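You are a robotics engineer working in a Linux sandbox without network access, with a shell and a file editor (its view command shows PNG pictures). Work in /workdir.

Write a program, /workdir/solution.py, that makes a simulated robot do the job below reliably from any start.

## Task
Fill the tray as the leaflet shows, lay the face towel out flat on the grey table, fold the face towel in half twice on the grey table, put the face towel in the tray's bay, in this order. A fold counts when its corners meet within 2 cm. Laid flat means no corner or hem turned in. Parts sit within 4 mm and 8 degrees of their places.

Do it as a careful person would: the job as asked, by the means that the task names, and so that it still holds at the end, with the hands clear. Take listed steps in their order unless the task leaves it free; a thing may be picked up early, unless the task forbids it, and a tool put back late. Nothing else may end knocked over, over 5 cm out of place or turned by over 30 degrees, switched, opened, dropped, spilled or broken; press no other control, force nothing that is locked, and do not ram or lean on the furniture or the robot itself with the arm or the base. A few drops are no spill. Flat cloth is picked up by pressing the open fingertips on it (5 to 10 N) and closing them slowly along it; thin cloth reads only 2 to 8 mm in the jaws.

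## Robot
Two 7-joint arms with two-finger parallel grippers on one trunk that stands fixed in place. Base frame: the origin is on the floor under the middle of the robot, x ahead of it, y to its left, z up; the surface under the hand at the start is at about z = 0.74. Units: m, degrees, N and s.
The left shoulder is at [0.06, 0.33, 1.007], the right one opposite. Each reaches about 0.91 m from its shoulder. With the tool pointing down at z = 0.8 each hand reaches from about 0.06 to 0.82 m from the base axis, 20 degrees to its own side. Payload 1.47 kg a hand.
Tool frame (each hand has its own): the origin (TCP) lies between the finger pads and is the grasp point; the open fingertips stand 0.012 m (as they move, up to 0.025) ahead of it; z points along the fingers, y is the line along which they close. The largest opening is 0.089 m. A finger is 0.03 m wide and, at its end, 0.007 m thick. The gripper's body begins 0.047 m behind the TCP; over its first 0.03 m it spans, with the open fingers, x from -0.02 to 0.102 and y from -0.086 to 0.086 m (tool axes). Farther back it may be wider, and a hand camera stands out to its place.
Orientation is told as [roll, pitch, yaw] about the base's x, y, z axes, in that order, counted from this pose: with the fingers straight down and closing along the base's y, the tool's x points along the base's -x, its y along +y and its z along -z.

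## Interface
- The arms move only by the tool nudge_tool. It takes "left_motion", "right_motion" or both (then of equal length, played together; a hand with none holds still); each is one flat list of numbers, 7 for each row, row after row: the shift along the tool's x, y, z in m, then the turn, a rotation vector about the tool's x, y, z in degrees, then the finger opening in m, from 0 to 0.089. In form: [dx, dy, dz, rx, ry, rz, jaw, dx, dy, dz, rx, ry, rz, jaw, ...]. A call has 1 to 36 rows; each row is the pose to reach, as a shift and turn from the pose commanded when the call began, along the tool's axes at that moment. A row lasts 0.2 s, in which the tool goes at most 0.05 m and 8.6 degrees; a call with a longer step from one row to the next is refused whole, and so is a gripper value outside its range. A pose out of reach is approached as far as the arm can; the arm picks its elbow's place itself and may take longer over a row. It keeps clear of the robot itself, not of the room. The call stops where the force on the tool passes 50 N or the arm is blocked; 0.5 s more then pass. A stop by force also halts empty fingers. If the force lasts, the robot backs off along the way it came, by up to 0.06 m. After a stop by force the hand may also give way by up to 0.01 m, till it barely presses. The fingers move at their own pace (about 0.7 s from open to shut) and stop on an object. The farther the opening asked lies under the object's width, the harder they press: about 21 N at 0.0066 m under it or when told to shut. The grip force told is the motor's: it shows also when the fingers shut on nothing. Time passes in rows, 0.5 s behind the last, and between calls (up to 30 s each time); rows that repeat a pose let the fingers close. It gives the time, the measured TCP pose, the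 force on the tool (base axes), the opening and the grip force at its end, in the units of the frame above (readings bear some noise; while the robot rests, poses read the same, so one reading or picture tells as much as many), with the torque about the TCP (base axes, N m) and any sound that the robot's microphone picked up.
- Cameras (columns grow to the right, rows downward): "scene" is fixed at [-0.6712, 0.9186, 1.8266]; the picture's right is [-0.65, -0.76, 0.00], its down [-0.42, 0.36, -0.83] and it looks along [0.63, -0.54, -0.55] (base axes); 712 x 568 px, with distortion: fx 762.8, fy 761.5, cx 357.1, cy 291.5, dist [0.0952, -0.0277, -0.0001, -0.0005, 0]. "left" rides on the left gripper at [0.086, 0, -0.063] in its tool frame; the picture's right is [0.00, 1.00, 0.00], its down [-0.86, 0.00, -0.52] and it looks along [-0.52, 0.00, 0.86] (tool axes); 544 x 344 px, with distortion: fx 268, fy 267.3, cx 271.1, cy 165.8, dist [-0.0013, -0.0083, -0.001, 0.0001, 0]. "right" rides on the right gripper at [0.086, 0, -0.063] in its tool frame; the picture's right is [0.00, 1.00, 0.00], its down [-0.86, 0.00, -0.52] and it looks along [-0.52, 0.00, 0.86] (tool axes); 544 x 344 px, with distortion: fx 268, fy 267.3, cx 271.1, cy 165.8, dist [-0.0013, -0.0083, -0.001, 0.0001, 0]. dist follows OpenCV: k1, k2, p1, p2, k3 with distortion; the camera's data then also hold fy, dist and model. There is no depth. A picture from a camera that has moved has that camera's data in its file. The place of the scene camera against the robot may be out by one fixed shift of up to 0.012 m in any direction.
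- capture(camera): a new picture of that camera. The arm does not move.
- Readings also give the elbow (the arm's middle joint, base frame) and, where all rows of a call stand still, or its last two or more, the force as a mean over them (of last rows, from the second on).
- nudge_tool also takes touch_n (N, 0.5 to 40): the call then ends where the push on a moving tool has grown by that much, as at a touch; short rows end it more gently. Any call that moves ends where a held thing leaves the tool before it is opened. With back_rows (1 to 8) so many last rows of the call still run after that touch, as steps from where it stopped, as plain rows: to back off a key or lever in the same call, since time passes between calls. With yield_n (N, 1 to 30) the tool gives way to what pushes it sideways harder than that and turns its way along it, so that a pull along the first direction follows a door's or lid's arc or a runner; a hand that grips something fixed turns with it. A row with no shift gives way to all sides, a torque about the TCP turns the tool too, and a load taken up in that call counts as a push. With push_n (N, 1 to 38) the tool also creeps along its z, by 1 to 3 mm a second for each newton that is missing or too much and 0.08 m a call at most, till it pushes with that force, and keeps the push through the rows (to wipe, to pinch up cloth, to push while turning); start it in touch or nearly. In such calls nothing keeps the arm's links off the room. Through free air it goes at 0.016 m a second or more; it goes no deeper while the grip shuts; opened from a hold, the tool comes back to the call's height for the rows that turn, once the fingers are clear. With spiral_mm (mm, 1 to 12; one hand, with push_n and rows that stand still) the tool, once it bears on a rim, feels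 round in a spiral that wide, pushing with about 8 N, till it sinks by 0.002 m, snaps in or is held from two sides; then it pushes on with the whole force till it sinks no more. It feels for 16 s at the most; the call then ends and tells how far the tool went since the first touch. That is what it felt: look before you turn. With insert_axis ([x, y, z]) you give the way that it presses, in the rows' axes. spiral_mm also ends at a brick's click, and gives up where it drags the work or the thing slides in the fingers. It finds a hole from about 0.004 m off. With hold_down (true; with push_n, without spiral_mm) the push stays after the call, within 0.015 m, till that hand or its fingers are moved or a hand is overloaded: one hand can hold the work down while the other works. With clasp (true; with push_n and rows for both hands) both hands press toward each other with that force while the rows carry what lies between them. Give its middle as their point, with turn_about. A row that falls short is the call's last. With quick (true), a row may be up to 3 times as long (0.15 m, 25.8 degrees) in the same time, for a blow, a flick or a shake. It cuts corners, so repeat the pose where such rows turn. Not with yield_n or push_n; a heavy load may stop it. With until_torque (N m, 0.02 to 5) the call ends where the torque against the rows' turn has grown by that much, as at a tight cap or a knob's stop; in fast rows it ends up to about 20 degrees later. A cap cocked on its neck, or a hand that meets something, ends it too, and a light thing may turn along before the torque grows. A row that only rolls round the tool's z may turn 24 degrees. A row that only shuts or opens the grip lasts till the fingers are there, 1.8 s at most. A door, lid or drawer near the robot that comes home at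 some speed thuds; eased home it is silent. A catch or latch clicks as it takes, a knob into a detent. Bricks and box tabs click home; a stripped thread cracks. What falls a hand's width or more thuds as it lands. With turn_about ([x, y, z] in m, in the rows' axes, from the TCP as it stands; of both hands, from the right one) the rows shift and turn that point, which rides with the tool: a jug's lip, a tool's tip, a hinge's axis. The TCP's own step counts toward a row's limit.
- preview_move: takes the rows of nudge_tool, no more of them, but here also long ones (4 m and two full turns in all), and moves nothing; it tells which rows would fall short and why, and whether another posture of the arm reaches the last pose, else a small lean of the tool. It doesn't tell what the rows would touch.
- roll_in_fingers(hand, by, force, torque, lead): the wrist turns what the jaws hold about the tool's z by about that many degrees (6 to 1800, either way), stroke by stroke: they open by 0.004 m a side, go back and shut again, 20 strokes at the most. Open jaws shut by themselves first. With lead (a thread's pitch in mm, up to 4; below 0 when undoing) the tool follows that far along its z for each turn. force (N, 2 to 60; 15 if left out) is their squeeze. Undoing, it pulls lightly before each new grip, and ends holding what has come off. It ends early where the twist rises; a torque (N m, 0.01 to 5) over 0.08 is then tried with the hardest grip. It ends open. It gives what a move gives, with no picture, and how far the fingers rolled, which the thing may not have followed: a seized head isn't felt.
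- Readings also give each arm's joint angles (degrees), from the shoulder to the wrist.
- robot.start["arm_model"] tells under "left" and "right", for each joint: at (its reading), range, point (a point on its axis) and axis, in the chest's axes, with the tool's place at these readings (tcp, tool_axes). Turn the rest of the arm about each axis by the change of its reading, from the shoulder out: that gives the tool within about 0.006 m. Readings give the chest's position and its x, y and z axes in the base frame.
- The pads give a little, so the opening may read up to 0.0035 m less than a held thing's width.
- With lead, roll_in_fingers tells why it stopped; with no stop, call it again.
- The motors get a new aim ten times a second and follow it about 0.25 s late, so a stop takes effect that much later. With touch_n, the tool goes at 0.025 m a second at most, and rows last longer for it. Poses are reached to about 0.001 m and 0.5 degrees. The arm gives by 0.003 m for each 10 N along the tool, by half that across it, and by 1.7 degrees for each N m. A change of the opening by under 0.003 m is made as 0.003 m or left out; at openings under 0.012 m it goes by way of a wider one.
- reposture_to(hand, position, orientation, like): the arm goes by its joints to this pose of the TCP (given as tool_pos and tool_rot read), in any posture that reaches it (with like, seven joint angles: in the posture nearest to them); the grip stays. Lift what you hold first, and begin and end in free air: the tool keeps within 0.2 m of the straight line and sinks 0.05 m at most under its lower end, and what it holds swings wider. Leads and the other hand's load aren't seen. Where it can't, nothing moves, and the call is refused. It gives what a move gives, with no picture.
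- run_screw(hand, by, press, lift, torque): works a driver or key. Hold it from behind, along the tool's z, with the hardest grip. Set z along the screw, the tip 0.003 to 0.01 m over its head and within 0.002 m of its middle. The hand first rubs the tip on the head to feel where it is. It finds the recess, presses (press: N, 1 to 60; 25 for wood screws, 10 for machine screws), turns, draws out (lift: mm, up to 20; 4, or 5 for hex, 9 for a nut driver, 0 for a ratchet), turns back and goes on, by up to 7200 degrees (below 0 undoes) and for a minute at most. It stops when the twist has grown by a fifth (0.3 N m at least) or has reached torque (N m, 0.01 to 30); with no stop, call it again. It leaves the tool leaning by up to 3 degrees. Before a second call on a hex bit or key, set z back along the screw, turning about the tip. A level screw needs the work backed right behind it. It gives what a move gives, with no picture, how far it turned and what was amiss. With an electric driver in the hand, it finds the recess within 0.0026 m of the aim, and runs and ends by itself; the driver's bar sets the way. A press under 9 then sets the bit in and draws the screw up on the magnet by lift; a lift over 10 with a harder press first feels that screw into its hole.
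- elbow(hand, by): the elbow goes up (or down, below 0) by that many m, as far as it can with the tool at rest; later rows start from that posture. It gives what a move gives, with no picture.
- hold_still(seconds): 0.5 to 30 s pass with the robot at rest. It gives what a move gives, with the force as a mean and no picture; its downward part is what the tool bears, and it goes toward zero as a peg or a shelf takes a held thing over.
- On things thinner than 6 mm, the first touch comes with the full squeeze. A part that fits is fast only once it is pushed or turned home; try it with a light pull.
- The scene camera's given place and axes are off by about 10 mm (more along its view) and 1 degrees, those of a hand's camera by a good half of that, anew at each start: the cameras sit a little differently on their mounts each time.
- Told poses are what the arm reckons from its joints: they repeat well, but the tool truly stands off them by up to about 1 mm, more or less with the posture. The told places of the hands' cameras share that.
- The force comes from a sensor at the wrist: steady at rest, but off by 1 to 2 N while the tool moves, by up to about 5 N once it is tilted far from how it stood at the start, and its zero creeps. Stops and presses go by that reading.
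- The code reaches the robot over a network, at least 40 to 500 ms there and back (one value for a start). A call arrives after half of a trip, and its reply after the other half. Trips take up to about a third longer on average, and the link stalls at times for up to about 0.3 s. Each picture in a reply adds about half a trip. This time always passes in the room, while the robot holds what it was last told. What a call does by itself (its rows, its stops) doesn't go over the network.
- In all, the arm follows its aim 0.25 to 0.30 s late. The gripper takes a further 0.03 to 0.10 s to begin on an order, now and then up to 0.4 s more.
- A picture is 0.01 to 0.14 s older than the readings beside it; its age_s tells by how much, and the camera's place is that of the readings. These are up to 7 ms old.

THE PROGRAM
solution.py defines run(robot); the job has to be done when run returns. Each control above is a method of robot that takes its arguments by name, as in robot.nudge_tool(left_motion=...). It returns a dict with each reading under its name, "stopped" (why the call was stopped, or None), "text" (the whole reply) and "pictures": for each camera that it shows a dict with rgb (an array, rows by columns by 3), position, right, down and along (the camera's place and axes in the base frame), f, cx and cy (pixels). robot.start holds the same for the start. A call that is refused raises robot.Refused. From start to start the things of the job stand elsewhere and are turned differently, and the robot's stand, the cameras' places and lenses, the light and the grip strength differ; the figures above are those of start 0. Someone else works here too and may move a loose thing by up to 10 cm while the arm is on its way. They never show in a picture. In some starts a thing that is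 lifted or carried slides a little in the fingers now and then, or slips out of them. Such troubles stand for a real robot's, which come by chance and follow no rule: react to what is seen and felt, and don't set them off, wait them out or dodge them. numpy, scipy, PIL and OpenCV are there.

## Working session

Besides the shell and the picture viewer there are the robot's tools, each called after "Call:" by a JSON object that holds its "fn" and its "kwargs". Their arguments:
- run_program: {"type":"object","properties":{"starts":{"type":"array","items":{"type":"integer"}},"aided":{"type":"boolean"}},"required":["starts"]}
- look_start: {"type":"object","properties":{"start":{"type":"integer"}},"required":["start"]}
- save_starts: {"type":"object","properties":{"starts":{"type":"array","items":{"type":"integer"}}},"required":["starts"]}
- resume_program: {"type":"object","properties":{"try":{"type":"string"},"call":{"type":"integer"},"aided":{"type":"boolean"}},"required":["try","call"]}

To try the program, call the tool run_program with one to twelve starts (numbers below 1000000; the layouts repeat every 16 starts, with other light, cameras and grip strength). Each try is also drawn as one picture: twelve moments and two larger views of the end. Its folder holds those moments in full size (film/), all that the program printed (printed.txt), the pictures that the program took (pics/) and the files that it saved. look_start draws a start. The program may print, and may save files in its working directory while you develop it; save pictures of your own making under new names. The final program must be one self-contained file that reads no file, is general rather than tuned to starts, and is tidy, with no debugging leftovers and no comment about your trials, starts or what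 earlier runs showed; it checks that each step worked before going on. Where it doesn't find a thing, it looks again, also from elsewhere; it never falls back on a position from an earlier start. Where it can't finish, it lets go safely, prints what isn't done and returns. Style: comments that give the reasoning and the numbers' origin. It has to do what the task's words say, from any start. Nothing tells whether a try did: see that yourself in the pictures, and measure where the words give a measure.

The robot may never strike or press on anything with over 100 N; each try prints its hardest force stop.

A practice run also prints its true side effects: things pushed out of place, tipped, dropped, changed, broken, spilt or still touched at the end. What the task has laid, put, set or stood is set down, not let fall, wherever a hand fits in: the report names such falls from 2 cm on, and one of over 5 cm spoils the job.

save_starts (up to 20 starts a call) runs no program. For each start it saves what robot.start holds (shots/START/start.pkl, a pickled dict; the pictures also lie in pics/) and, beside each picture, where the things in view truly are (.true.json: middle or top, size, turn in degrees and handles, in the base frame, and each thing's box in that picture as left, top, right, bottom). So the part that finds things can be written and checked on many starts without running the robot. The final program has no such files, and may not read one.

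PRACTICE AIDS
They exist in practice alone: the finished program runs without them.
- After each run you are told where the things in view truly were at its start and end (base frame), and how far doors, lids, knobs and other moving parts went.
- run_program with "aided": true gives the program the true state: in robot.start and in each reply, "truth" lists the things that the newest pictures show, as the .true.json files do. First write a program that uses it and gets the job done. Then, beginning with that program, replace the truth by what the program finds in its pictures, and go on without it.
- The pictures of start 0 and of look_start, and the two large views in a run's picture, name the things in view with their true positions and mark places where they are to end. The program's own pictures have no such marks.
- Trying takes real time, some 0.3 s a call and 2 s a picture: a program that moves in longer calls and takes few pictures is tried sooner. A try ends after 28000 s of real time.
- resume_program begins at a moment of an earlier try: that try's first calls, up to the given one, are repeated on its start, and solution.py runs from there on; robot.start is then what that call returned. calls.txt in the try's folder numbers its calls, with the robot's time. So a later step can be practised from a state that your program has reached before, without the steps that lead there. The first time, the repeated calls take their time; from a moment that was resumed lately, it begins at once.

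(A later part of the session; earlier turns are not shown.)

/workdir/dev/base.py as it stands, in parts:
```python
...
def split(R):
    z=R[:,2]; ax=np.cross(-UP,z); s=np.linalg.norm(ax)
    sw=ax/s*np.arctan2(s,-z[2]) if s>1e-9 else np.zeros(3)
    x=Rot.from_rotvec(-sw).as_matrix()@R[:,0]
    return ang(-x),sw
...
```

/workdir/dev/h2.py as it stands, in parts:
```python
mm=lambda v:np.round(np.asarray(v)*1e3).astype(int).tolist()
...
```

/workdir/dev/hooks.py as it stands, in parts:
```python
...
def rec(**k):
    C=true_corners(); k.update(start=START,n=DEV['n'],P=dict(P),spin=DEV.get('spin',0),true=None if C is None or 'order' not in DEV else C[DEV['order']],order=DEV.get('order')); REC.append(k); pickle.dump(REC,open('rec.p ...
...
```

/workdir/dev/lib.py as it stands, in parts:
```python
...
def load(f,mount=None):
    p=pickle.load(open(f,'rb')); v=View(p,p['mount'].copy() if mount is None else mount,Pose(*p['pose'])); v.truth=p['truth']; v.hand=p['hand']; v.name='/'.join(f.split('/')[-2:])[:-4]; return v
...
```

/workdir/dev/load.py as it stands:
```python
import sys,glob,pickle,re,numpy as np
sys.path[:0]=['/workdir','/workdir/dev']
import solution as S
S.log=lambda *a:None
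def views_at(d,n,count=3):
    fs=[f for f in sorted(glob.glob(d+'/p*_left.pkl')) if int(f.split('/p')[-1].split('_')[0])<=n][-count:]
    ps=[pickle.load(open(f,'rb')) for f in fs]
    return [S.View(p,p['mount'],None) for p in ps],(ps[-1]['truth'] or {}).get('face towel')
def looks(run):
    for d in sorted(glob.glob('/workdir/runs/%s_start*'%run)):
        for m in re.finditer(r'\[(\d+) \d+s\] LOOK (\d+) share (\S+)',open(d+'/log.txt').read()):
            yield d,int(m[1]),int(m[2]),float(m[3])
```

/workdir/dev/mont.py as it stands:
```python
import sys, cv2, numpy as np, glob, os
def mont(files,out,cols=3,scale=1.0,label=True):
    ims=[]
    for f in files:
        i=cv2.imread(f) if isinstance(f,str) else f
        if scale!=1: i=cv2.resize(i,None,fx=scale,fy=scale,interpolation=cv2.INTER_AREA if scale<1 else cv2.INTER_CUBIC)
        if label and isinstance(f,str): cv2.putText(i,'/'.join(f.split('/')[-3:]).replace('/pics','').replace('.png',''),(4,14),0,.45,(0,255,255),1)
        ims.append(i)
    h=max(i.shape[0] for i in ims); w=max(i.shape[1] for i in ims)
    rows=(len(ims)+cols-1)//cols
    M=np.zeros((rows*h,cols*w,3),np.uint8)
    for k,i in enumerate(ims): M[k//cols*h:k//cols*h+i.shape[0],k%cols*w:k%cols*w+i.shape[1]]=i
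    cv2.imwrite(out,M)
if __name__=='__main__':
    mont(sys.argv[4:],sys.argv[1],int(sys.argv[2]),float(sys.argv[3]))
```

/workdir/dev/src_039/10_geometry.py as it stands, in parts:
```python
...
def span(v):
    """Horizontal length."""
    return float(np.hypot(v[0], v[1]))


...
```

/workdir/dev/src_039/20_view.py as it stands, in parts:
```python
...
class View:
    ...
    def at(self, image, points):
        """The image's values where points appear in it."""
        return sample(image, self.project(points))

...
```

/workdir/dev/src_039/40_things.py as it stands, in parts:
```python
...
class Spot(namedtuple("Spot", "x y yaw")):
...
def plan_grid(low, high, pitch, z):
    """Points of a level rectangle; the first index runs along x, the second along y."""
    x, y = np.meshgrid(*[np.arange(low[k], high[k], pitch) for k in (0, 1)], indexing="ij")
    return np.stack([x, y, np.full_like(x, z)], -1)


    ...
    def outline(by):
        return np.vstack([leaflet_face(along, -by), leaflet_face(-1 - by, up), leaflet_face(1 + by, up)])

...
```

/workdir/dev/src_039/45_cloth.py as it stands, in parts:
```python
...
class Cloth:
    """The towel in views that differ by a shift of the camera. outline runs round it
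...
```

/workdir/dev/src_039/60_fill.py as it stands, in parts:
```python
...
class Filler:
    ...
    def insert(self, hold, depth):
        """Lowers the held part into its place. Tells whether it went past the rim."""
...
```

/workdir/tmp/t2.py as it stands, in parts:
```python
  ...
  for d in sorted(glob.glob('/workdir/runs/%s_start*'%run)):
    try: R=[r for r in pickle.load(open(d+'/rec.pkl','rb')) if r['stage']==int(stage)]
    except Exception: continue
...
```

View /workdir/tmp/m.png

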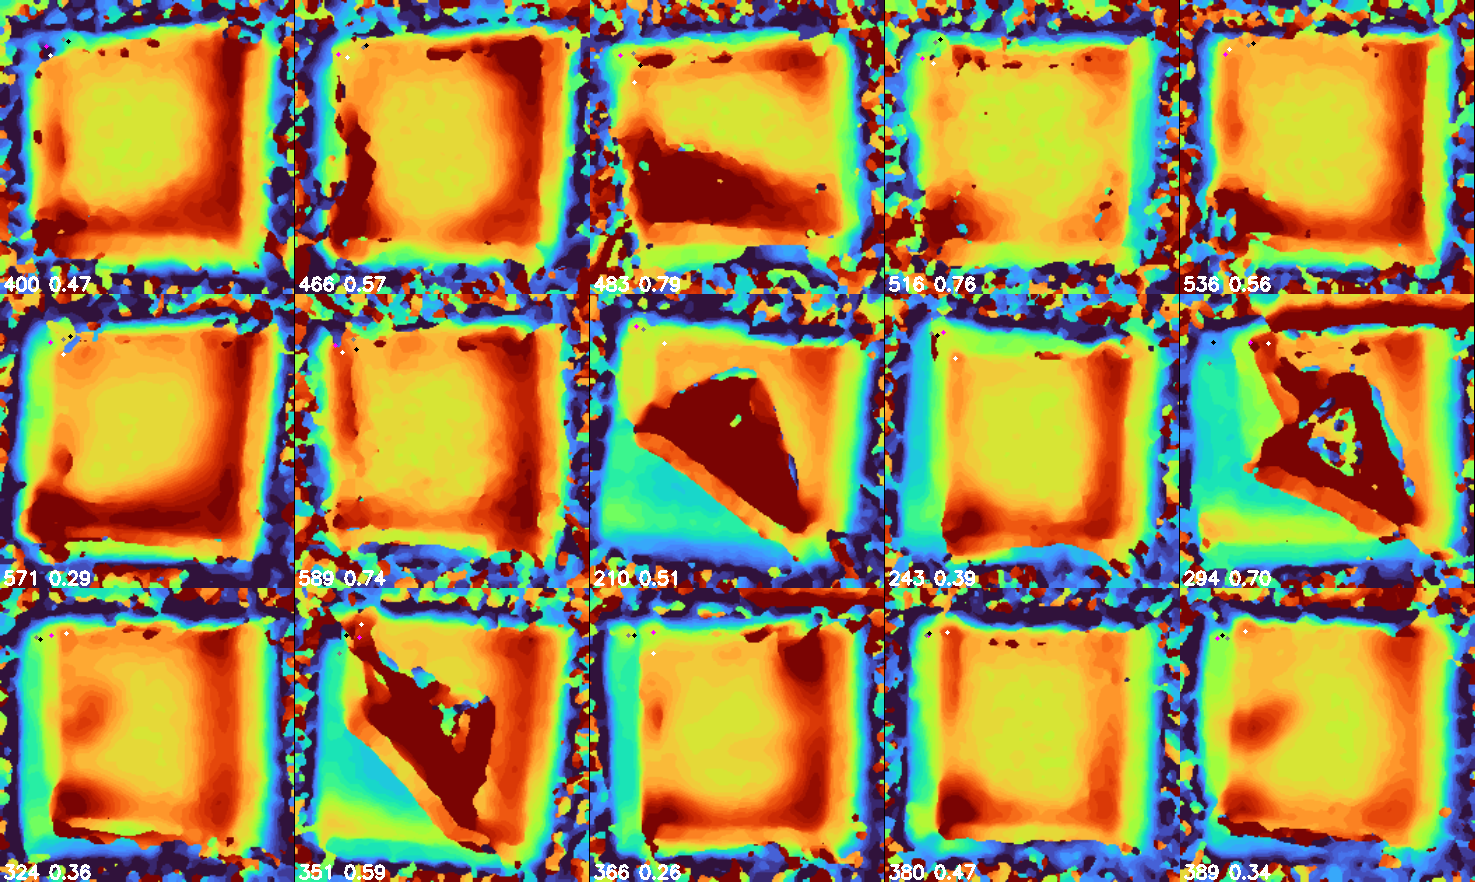

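```bash
cd /workdir; cat > tmp/t3.py <<'E'
import sys,time; sys.path.insert(0,'/workdir/dev')
from load import *
import cv2
from scipy import ndimage
from mont import mont
def relief(c,low,high,pitch=.001):
    hs=np.arange(0,.04,.001); costs=[]
    for h in hs:
        g=S.plan_grid(low,high,pitch,S.TABLE+h)
        W=[v.at(w,g) for v,w in zip(c.views,c.weave)]
        d=np.array([(W[i]-W[j])**2 for i in range(len(W)) for j in range(i)])
        ok=np.isfinite(d); costs.append(ndimage.gaussian_filter((np.nan_to_num(d).sum(0)+1.4*.3)/(ok.sum(0)+.3),3.0))
    costs=np.array(costs); return hs[costs.argmin(0)],costs.min(0)
ims=[]
for run in sys.argv[1:]:
  for d in sorted(glob.glob('/workdir/runs/%s_start*'%run)):
    try: A=pickle.load(open(d+'/rec.pkl','rb')); R=[r for r in A if r['stage']==1]
    except Exception: continue
    for r in R:
        V,T=views_at(d,r['n']); m=r['quad'].mean(0); c=S.Cloth(V,m); t=time.time(); hw=np.array([.1,.175]); H,q=relief(c,m[:2]-hw,m[:2]+hw)
        im=cv2.applyColorMap(np.uint8(np.clip(H/.026,0,1)*255),cv2.COLORMAP_TURBO)[::-1,::-1].copy()
        px=lambda p:(int((m[1]+hw[1]-p[1])*1000),int((m[0]+hw[0]-p[0])*1000))
        cv2.polylines(im,[np.array([px(p) for p in c.outline[::3]])],True,(255,255,255),1)
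        for k,p in zip((0,1,1,0),r['true']): cv2.circle(im,px(p),2,[(255,0,255),(0,0,0)][k],-1)
        cv2.putText(im,d.split('start')[1],(150,110),0,.6,(255,255,255),2); ims.append(im)
        nr,fr,fl,nl=r['true']; Q=r['quad']; mm=lambda v:np.round(np.asarray(v)*1e3).astype(int).tolist()
        F=[x for x in A if x['stage']==0]
        print(d[-3:],'R',mm(nr-fr)[:2],'L',mm(nl-fl)[:2],'depth',mm([S.span(Q[1]-Q[0]),S.span(Q[2]-Q[3])]),'width',mm([S.span(Q[2]-Q[1]),S.span(Q[3]-Q[0])]),'stray',mm(r['stray']),
          *(['far-flat',mm((Q-F[0]['quad'])[1:3,:2]),'crease',mm((Q[[0,3]]-F[0]['quad'][[1,2]])[:,0]),'moved',mm((r['true']-F[0]['true'])[1:3,:2])] if F else []))
mont(ims,'/workdir/tmp/m.png',4,1.05)
E
cd tmp; python3 t3.py 040 030
```

```text
400 R [5, 9] L [0, 4] depth [146, 148] width [299, 314] stray 4 far-flat [[-2, 3], [-4, 2]] crease [-147, -152] moved [[-6, -1], [2, -3]]
438 R [-5, 4] L [-7, 2] depth [148, 151] width [299, 316] stray 7 far-flat [[-2, 2], [0, 0]] crease [-150, -151] moved [[-2, 1], [1, 0]]
463 R [5, 13] L [-4, 10] depth [150, 149] width [305, 314] stray 6 far-flat [[-2, 4], [1, 8]] crease [-151, -147] moved [[-3, -1], [3, -3]]
466 R [1, 3] L [-2, 2] depth [149, 149] width [304, 310] stray 5 far-flat [[-2, 1], [1, 4]] crease [-152, -149] moved [[-2, -1], [4, -5]]
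483 R [20, 12] L [6, 3] depth [152, 149] width [301, 310] stray 7 far-flat [[21, 6], [9, 8]] crease [-131, -140] moved [[6, 5], [2, 0]]
516 R [8, 7] L [-2, 4] depth [150, 147] width [308, 309] stray 5 far-flat [[-2, 0], [3, 9]] crease [-152, -145] moved [[-5, 0], [6, -1]]
536 R [-2, 8] L [0, 4] depth [147, 149] width [300, 314] stray 5 far-flat [[2, 2], [-5, 3]] crease [-145, -153] moved [[3, 2], [-2, -1]]
571 R [5, 8] L [-3, 5] depth [149, 149] width [300, 314] stray 5 far-flat [[0, 4], [-1, 3]] crease [-149, -150] moved [[-2, -1], [1, -1]]
589 R [9, 6] L [-2, 0] depth [150, 148] width [303, 310] stray 5 far-flat [[-1, 2], [3, 4]] crease [-150, -145] moved [[-3, 0], [2, -1]]
210 R [5, 9] L [-2, 4] depth [150, 148] width [308, 308] stray 4
243 R [15, 11] L [0, 4] depth [152, 150] width [303, 316] stray 4
273 R [-14, 12] L [-21, -2] depth [157, 162] width [293, 314] stray 6
294 R [-1, 12] L [-15, 4] depth [148, 153] width [302, 315] stray 6
324 R [6, 11] L [0, 5] depth [150, 146] width [306, 311] stray 9
351 R [-7, 14] L [-13, 5] depth [150, 152] width [303, 315] stray 7
366 R [15, 14] L [-1, 3] depth [153, 148] width [307, 312] stray 11
380 R [2, 7] L [-2, 1] depth [148, 150] width [304, 310] stray 4
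389 R [0, 4] L [-3, -5] depth [149, 150] width [302, 309] stray 4
```

View /workdir/tmp/m.png

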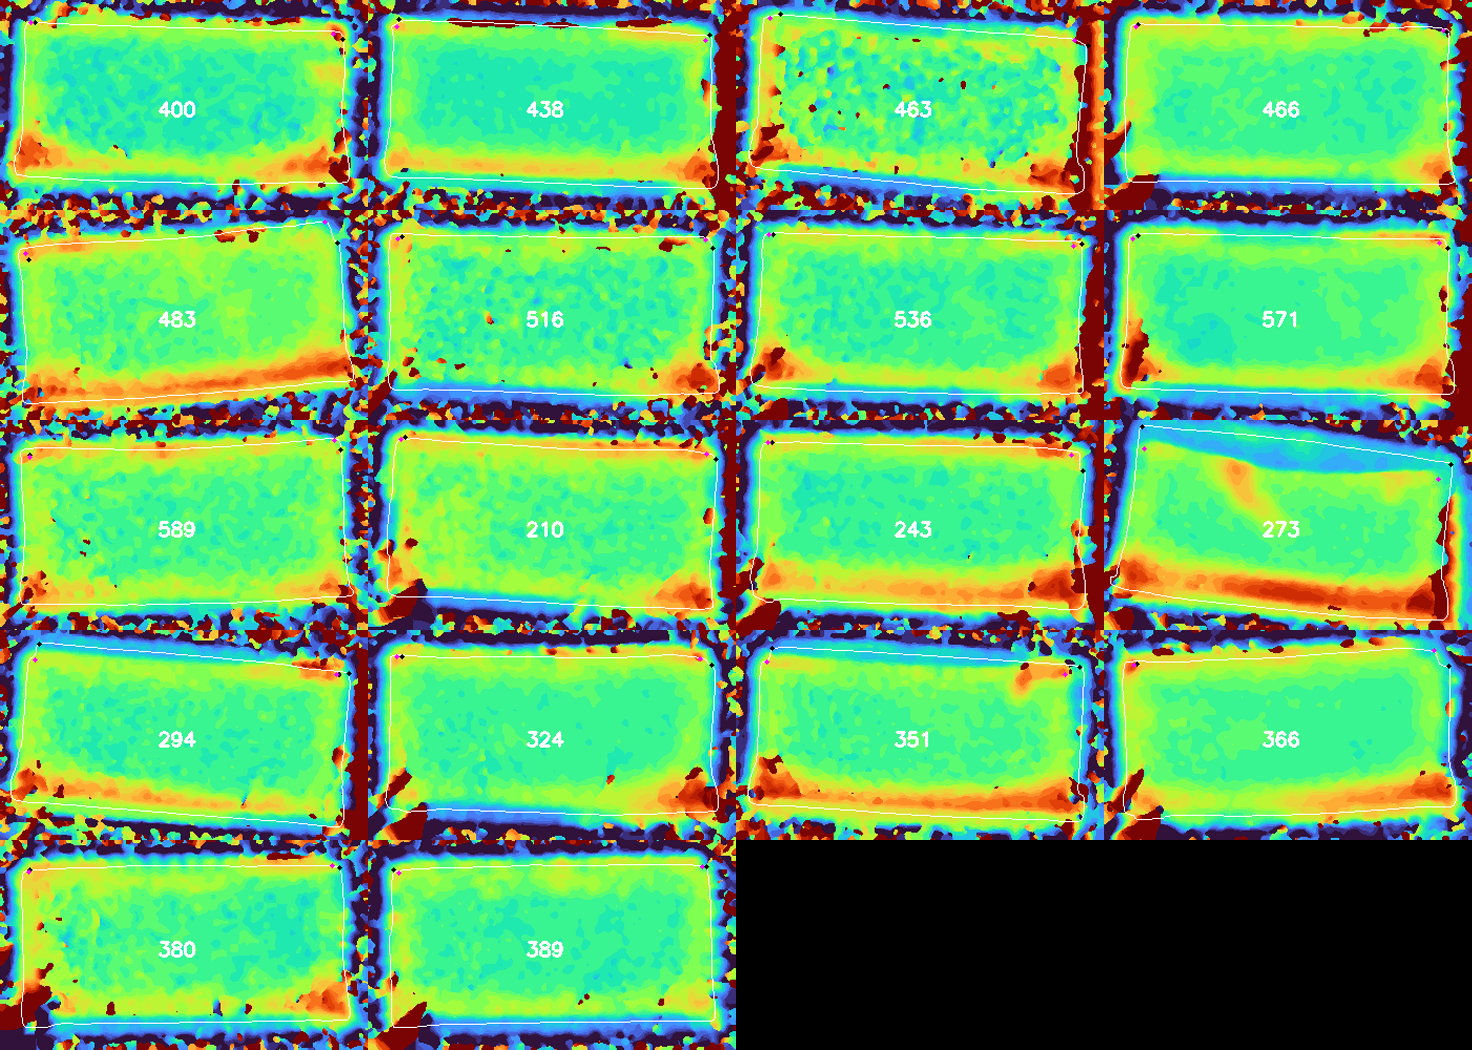

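```bash
cd /workdir; cat > tmp/t4.py <<'E'
import sys,time; sys.path.insert(0,'/workdir/dev')
from load import *
from scipy import ndimage
mm=lambda v:np.round(np.asarray(v)*1e3).astype(int).tolist()
def relief(c,g):
    hs=np.arange(0,.05,.001); costs=[]
    for h in hs:
        g[...,2]=S.TABLE+h
        W=[v.at(w,g) for v,w in zip(c.views,c.weave)]
        d=np.array([(W[i]-W[j])**2 for i in range(len(W)) for j in range(i)])
        ok=np.isfinite(d); costs.append(ndimage.gaussian_filter((np.nan_to_num(d).sum(0)+1.4*.3)/(ok.sum(0)+.3),3.0))
    return hs[np.array(costs).argmin(0)]
for run in sys.argv[1:]:
  for d in sorted(glob.glob('/workdir/runs/%s_start*'%run)):
    try: A=pickle.load(open(d+'/rec.pkl','rb')); R=[r for r in A if r['stage']==1]
    except Exception: continue
    for r in R:
        V,T=views_at(d,r['n']); Q=r['quad']; c=S.Cloth(V,Q.mean(0))
        s,t=np.meshgrid(np.linspace(0,1,150),np.linspace(0,1,300),indexing='ij'); s=s[...,None]; t=t[...,None]
        g=(1-t)*((1-s)*Q[0]+s*Q[1])+t*((1-s)*Q[3]+s*Q[2]); H=relief(c,g); base=np.median(H[50:120,40:260])
        nr,fr,fl,nl=r['true']; E=[x for x in A if x['stage']=='end1']
        ridge=[np.median(H[8:30,a:b].max(0))-base for a,b in ((45,110),(190,255))]; hem=[np.median(H[139:145,a:b])-base for a,b in ((20,90),(210,280))]
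        print(d[-3:],'R',mm(nr-fr)[:2],'L',mm(nl-fl)[:2],'depth',mm([S.span(Q[1]-Q[0]),S.span(Q[2]-Q[3])]),'base',mm(base),'ridge',mm(ridge),'hem',mm(hem),
          *(['hand-hem',mm([(E[0]['tips'][1]-E[0]['true'][1])[0],(E[0]['tips'][0]-E[0]['true'][2])[0]]),'landed',mm([(nr-E[0]['tips'][1])[0],(nl-E[0]['tips'][0])[0]])] if E else []))
E
cd tmp; python3 t4.py 040 030
```

```text
400 R [5, 9] L [0, 4] depth [146, 148] base 9 ridge [7, 7] hem [5, 4] hand-hem [-10, -16] landed [15, 18]
438 R [-5, 4] L [-7, 2] depth [148, 151] base 9 ridge [7, 8] hem [6, 5] hand-hem [-16, -20] landed [10, 13]
463 R [5, 13] L [-4, 10] depth [150, 149] base 10 ridge [8, 7] hem [2, 2] hand-hem [-11, -23] landed [16, 18]
466 R [1, 3] L [-2, 2] depth [149, 149] base 10 ridge [2, 3] hem [3, 4] hand-hem [-15, -20] landed [15, 20]
483 R [20, 12] L [6, 3] depth [152, 149] base 11 ridge [10, 8] hem [2, 4] hand-hem [-20, -20] landed [43, 25]
516 R [8, 7] L [-2, 4] depth [150, 147] base 10 ridge [4, 3] hem [3, 3] hand-hem [-8, -18] landed [18, 19]
536 R [-2, 8] L [0, 4] depth [147, 149] base 10 ridge [5, 5] hem [4, 4] hand-hem [-16, -17] landed [17, 16]
571 R [5, 8] L [-3, 5] depth [149, 149] base 10 ridge [6, 4] hem [3, 3] hand-hem [-14, -19] landed [17, 15]
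589 R [9, 6] L [-2, 0] depth [150, 148] base 10 ridge [4, 6] hem [4, 4] hand-hem [-13, -19] landed [21, 19]
210 R [5, 9] L [-2, 4] depth [150, 148] base 11 ridge [3, 2] hem [4, 4]
243 R [15, 11] L [0, 4] depth [152, 150] base 10 ridge [9, 7] hem [6, 3]
273 R [-14, 12] L [-21, -2] depth [157, 162] base 11 ridge [10, 8] hem [-4, -4]
294 R [-1, 12] L [-15, 4] depth [148, 153] base 10 ridge [7, 8] hem [5, 0]
324 R [6, 11] L [0, 5] depth [150, 146] base 10 ridge [6, 2] hem [3, 3]
351 R [-7, 14] L [-13, 5] depth [150, 152] base 10 ridge [10, 9] hem [8, 0]
366 R [15, 14] L [-1, 3] depth [153, 148] base 10 ridge [9, 4] hem [3, 4]
380 R [2, 7] L [-2, 1] depth [148, 150] base 10 ridge [6, 5] hem [4, 4]
389 R [0, 4] L [-3, -5] depth [149, 150] base 10 ridge [3, 3] hem [2, 2]
```

```bash
cd /workdir; cat > tmp/t5.py <<'E'
import sys,time; sys.path.insert(0,'/workdir/dev')
from load import *
from scipy import ndimage
mm=lambda v:np.round(np.asarray(v)*1e3).astype(int).tolist()
exec(open('t4.py').read().split('for run in')[0].split('mm=lambda')[1].split('\n',1)[1])
for run,stage in [a.split(':') for a in sys.argv[1:]]:
  for d in sorted(glob.glob('/workdir/runs/%s_start*'%run)):
    try: A=pickle.load(open(d+'/rec.pkl','rb')); R=[r for r in A if r['stage']==int(stage)]
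    except Exception: continue
    for r in R:
        V,T=views_at(d,r['n']); Q=r['quad']
        if Q is None: continue
        c=S.Cloth(V,Q.mean(0))
        s,t=np.meshgrid(np.linspace(0,1,160),np.linspace(0,1,160),indexing='ij'); s=s[...,None]; t=t[...,None]
        g=(1-t)*((1-s)*Q[0]+s*Q[1])+t*((1-s)*Q[3]+s*Q[2]); H=relief(c,g); base=np.median(H[50:110,50:110])
        nr,fr,fl,nl=r['true']; half=[x for x in A if x['stage']==1][0]['quad']; L=[fl,nl,nr,fr]
        low=H<base-.003
        strips=[np.median(low[a:b,120:].sum(1)) for a,b in ((20,50),(110,140))]+[np.median(low[120:,110:140].sum(0)),np.median(low[:40,110:140].sum(0))]
        print(d[-3:],*[mm(p-fl)[:2] for p in L[1:]],'max',mm(max(S.span(p-q) for p in L for q in L)),'| depth',mm([S.span(Q[1]-Q[0]),S.span(Q[2]-Q[3])]),'width',mm([S.span(Q[3]-Q[0]),S.span(Q[2]-Q[1])]),'stray',mm(r['stray']),'base',mm(base),
          'strips',np.int_(strips).tolist(),'high %.2f'%np.mean(H[20:-20,20:-20]>base+.012),*(['left',mm((Q-half)[2:,1])] if stage=='2' else []))
E
cd tmp; python3 t5.py 040:2 030:2 040:3
```

```text
400 [2, 4] [-3, 16] [-10, 13] max 16 | depth [148, 150] width [153, 161] stray 8 base 21 strips [0, 0, 6, 0] high 0.07 left [17, 5]
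466 [-1, 2] [-6, 20] [-8, 13] max 21 | depth [158, 147] width [156, 161] stray 3 base 22 strips [0, 2, 0, 1] high 0.07 left [15, 12]
483 [9, 5] [7, 14] [-12, 4] max 21 | depth [152, 152] width [151, 162] stray 8 base 23 strips [0, 4, 0, 8] high 0.21 left [14, -7]
516 [-2, 4] [-13, 13] [-17, 5] max 18 | depth [152, 155] width [149, 165] stray 10 base 21 strips [0, 2, 4, 0] high 0.02 left [5, -5]
536 [-1, 4] [-8, 20] [-4, 17] max 22 | depth [157, 149] width [153, 160] stray 6 base 21 strips [0, 0, 0, 6] high 0.05 left [20, 3]
571 [-2, 5] [-4, 14] [-13, 5] max 15 | depth [153, 147] width [155, 162] stray 5 base 22 strips [0, 0, 0, 2] high 0.11 left [11, 9]
589 [7, 2] [3, 15] [-2, 10] max 15 | depth [156, 150] width [153, 160] stray 6 base 22 strips [0, 0, 0, 4] high 0.04 left [14, 5]
210 [0, 0] [2, 5] [-10, -15] max 23 | depth [157, 157] width [161, 158] stray 12 base 45 strips [40, 40, 40, 40] high 0.00 left [-49, -35]
243 [1, 4] [2, -4] [-17, -13] max 25 | depth [156, 155] width [158, 160] stray 6 base 21 strips [19, 12, 5, 0] high 0.03 left [-38, -40]
294 [-15, 3] [0, -26] [-1, -39] max 44 | depth [157, 153] width [172, 170] stray 6 base 49 strips [40, 40, 40, 40] high 0.00 left [-14, -38]
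324 [1, 3] [3, -8] [4, -19] max 22 | depth [158, 157] width [158, 159] stray 7 base 22 strips [11, 7, 2, 5] high 0.03 left [-35, -40]
351 [-13, 5] [-1, -9] [8, -11] max 26 | depth [164, 166] width [153, 151] stray 14 base 45 strips [40, 33, 37, 40] high 0.00 left [-38, -34]
366 [0, 4] [2, -14] [-13, -14] max 22 | depth [152, 151] width [157, 160] stray 5 base 22 strips [10, 12, 5, 0] high 0.07 left [-36, -40]
380 [-1, 2] [-1, 1] [1, -13] max 15 | depth [156, 155] width [153, 158] stray 6 base 21 strips [8, 0, 1, 3] high 0.02 left [-40, -37]
389 [-2, -4] [-2, 3] [3, -17] max 21 | depth [157, 157] width [153, 162] stray 9 base 21 strips [0, 6, 0, 5] high 0.00 left [-38, -43]
400 [3, 4] [-1, 21] [-7, 17] max 21 | depth [151, 153] width [155, 164] stray 6 base 27 strips [0, 1, 0, 0] high 0.05
466 [-1, 3] [-2, 21] [-4, 16] max 21 | depth [156, 151] width [160, 163] stray 4 base 27 strips [0, 3, 0, 0] high 0.05
483 [11, 2] [10, 10] [-10, 2] max 22 | depth [149, 155] width [148, 162] stray 9 base 30 strips [0, 0, 0, 8] high 0.22
516 [-2, 6] [-12, 14] [-18, 11] max 21 | depth [150, 164] width [146, 159] stray 10 base 27 strips [0, 0, 10, 2] high 0.05
536 [-1, -1] [-6, 18] [0, 12] max 20 | depth [151, 152] width [150, 158] stray 6 base 28 strips [0, 0, 0, 0] high 0.09
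589 [3, 7] [4, 24] [-1, 21] max 24 | depth [152, 154] width [156, 163] stray 2 base 27 strips [0, 0, 0, 8] high 0.02
```

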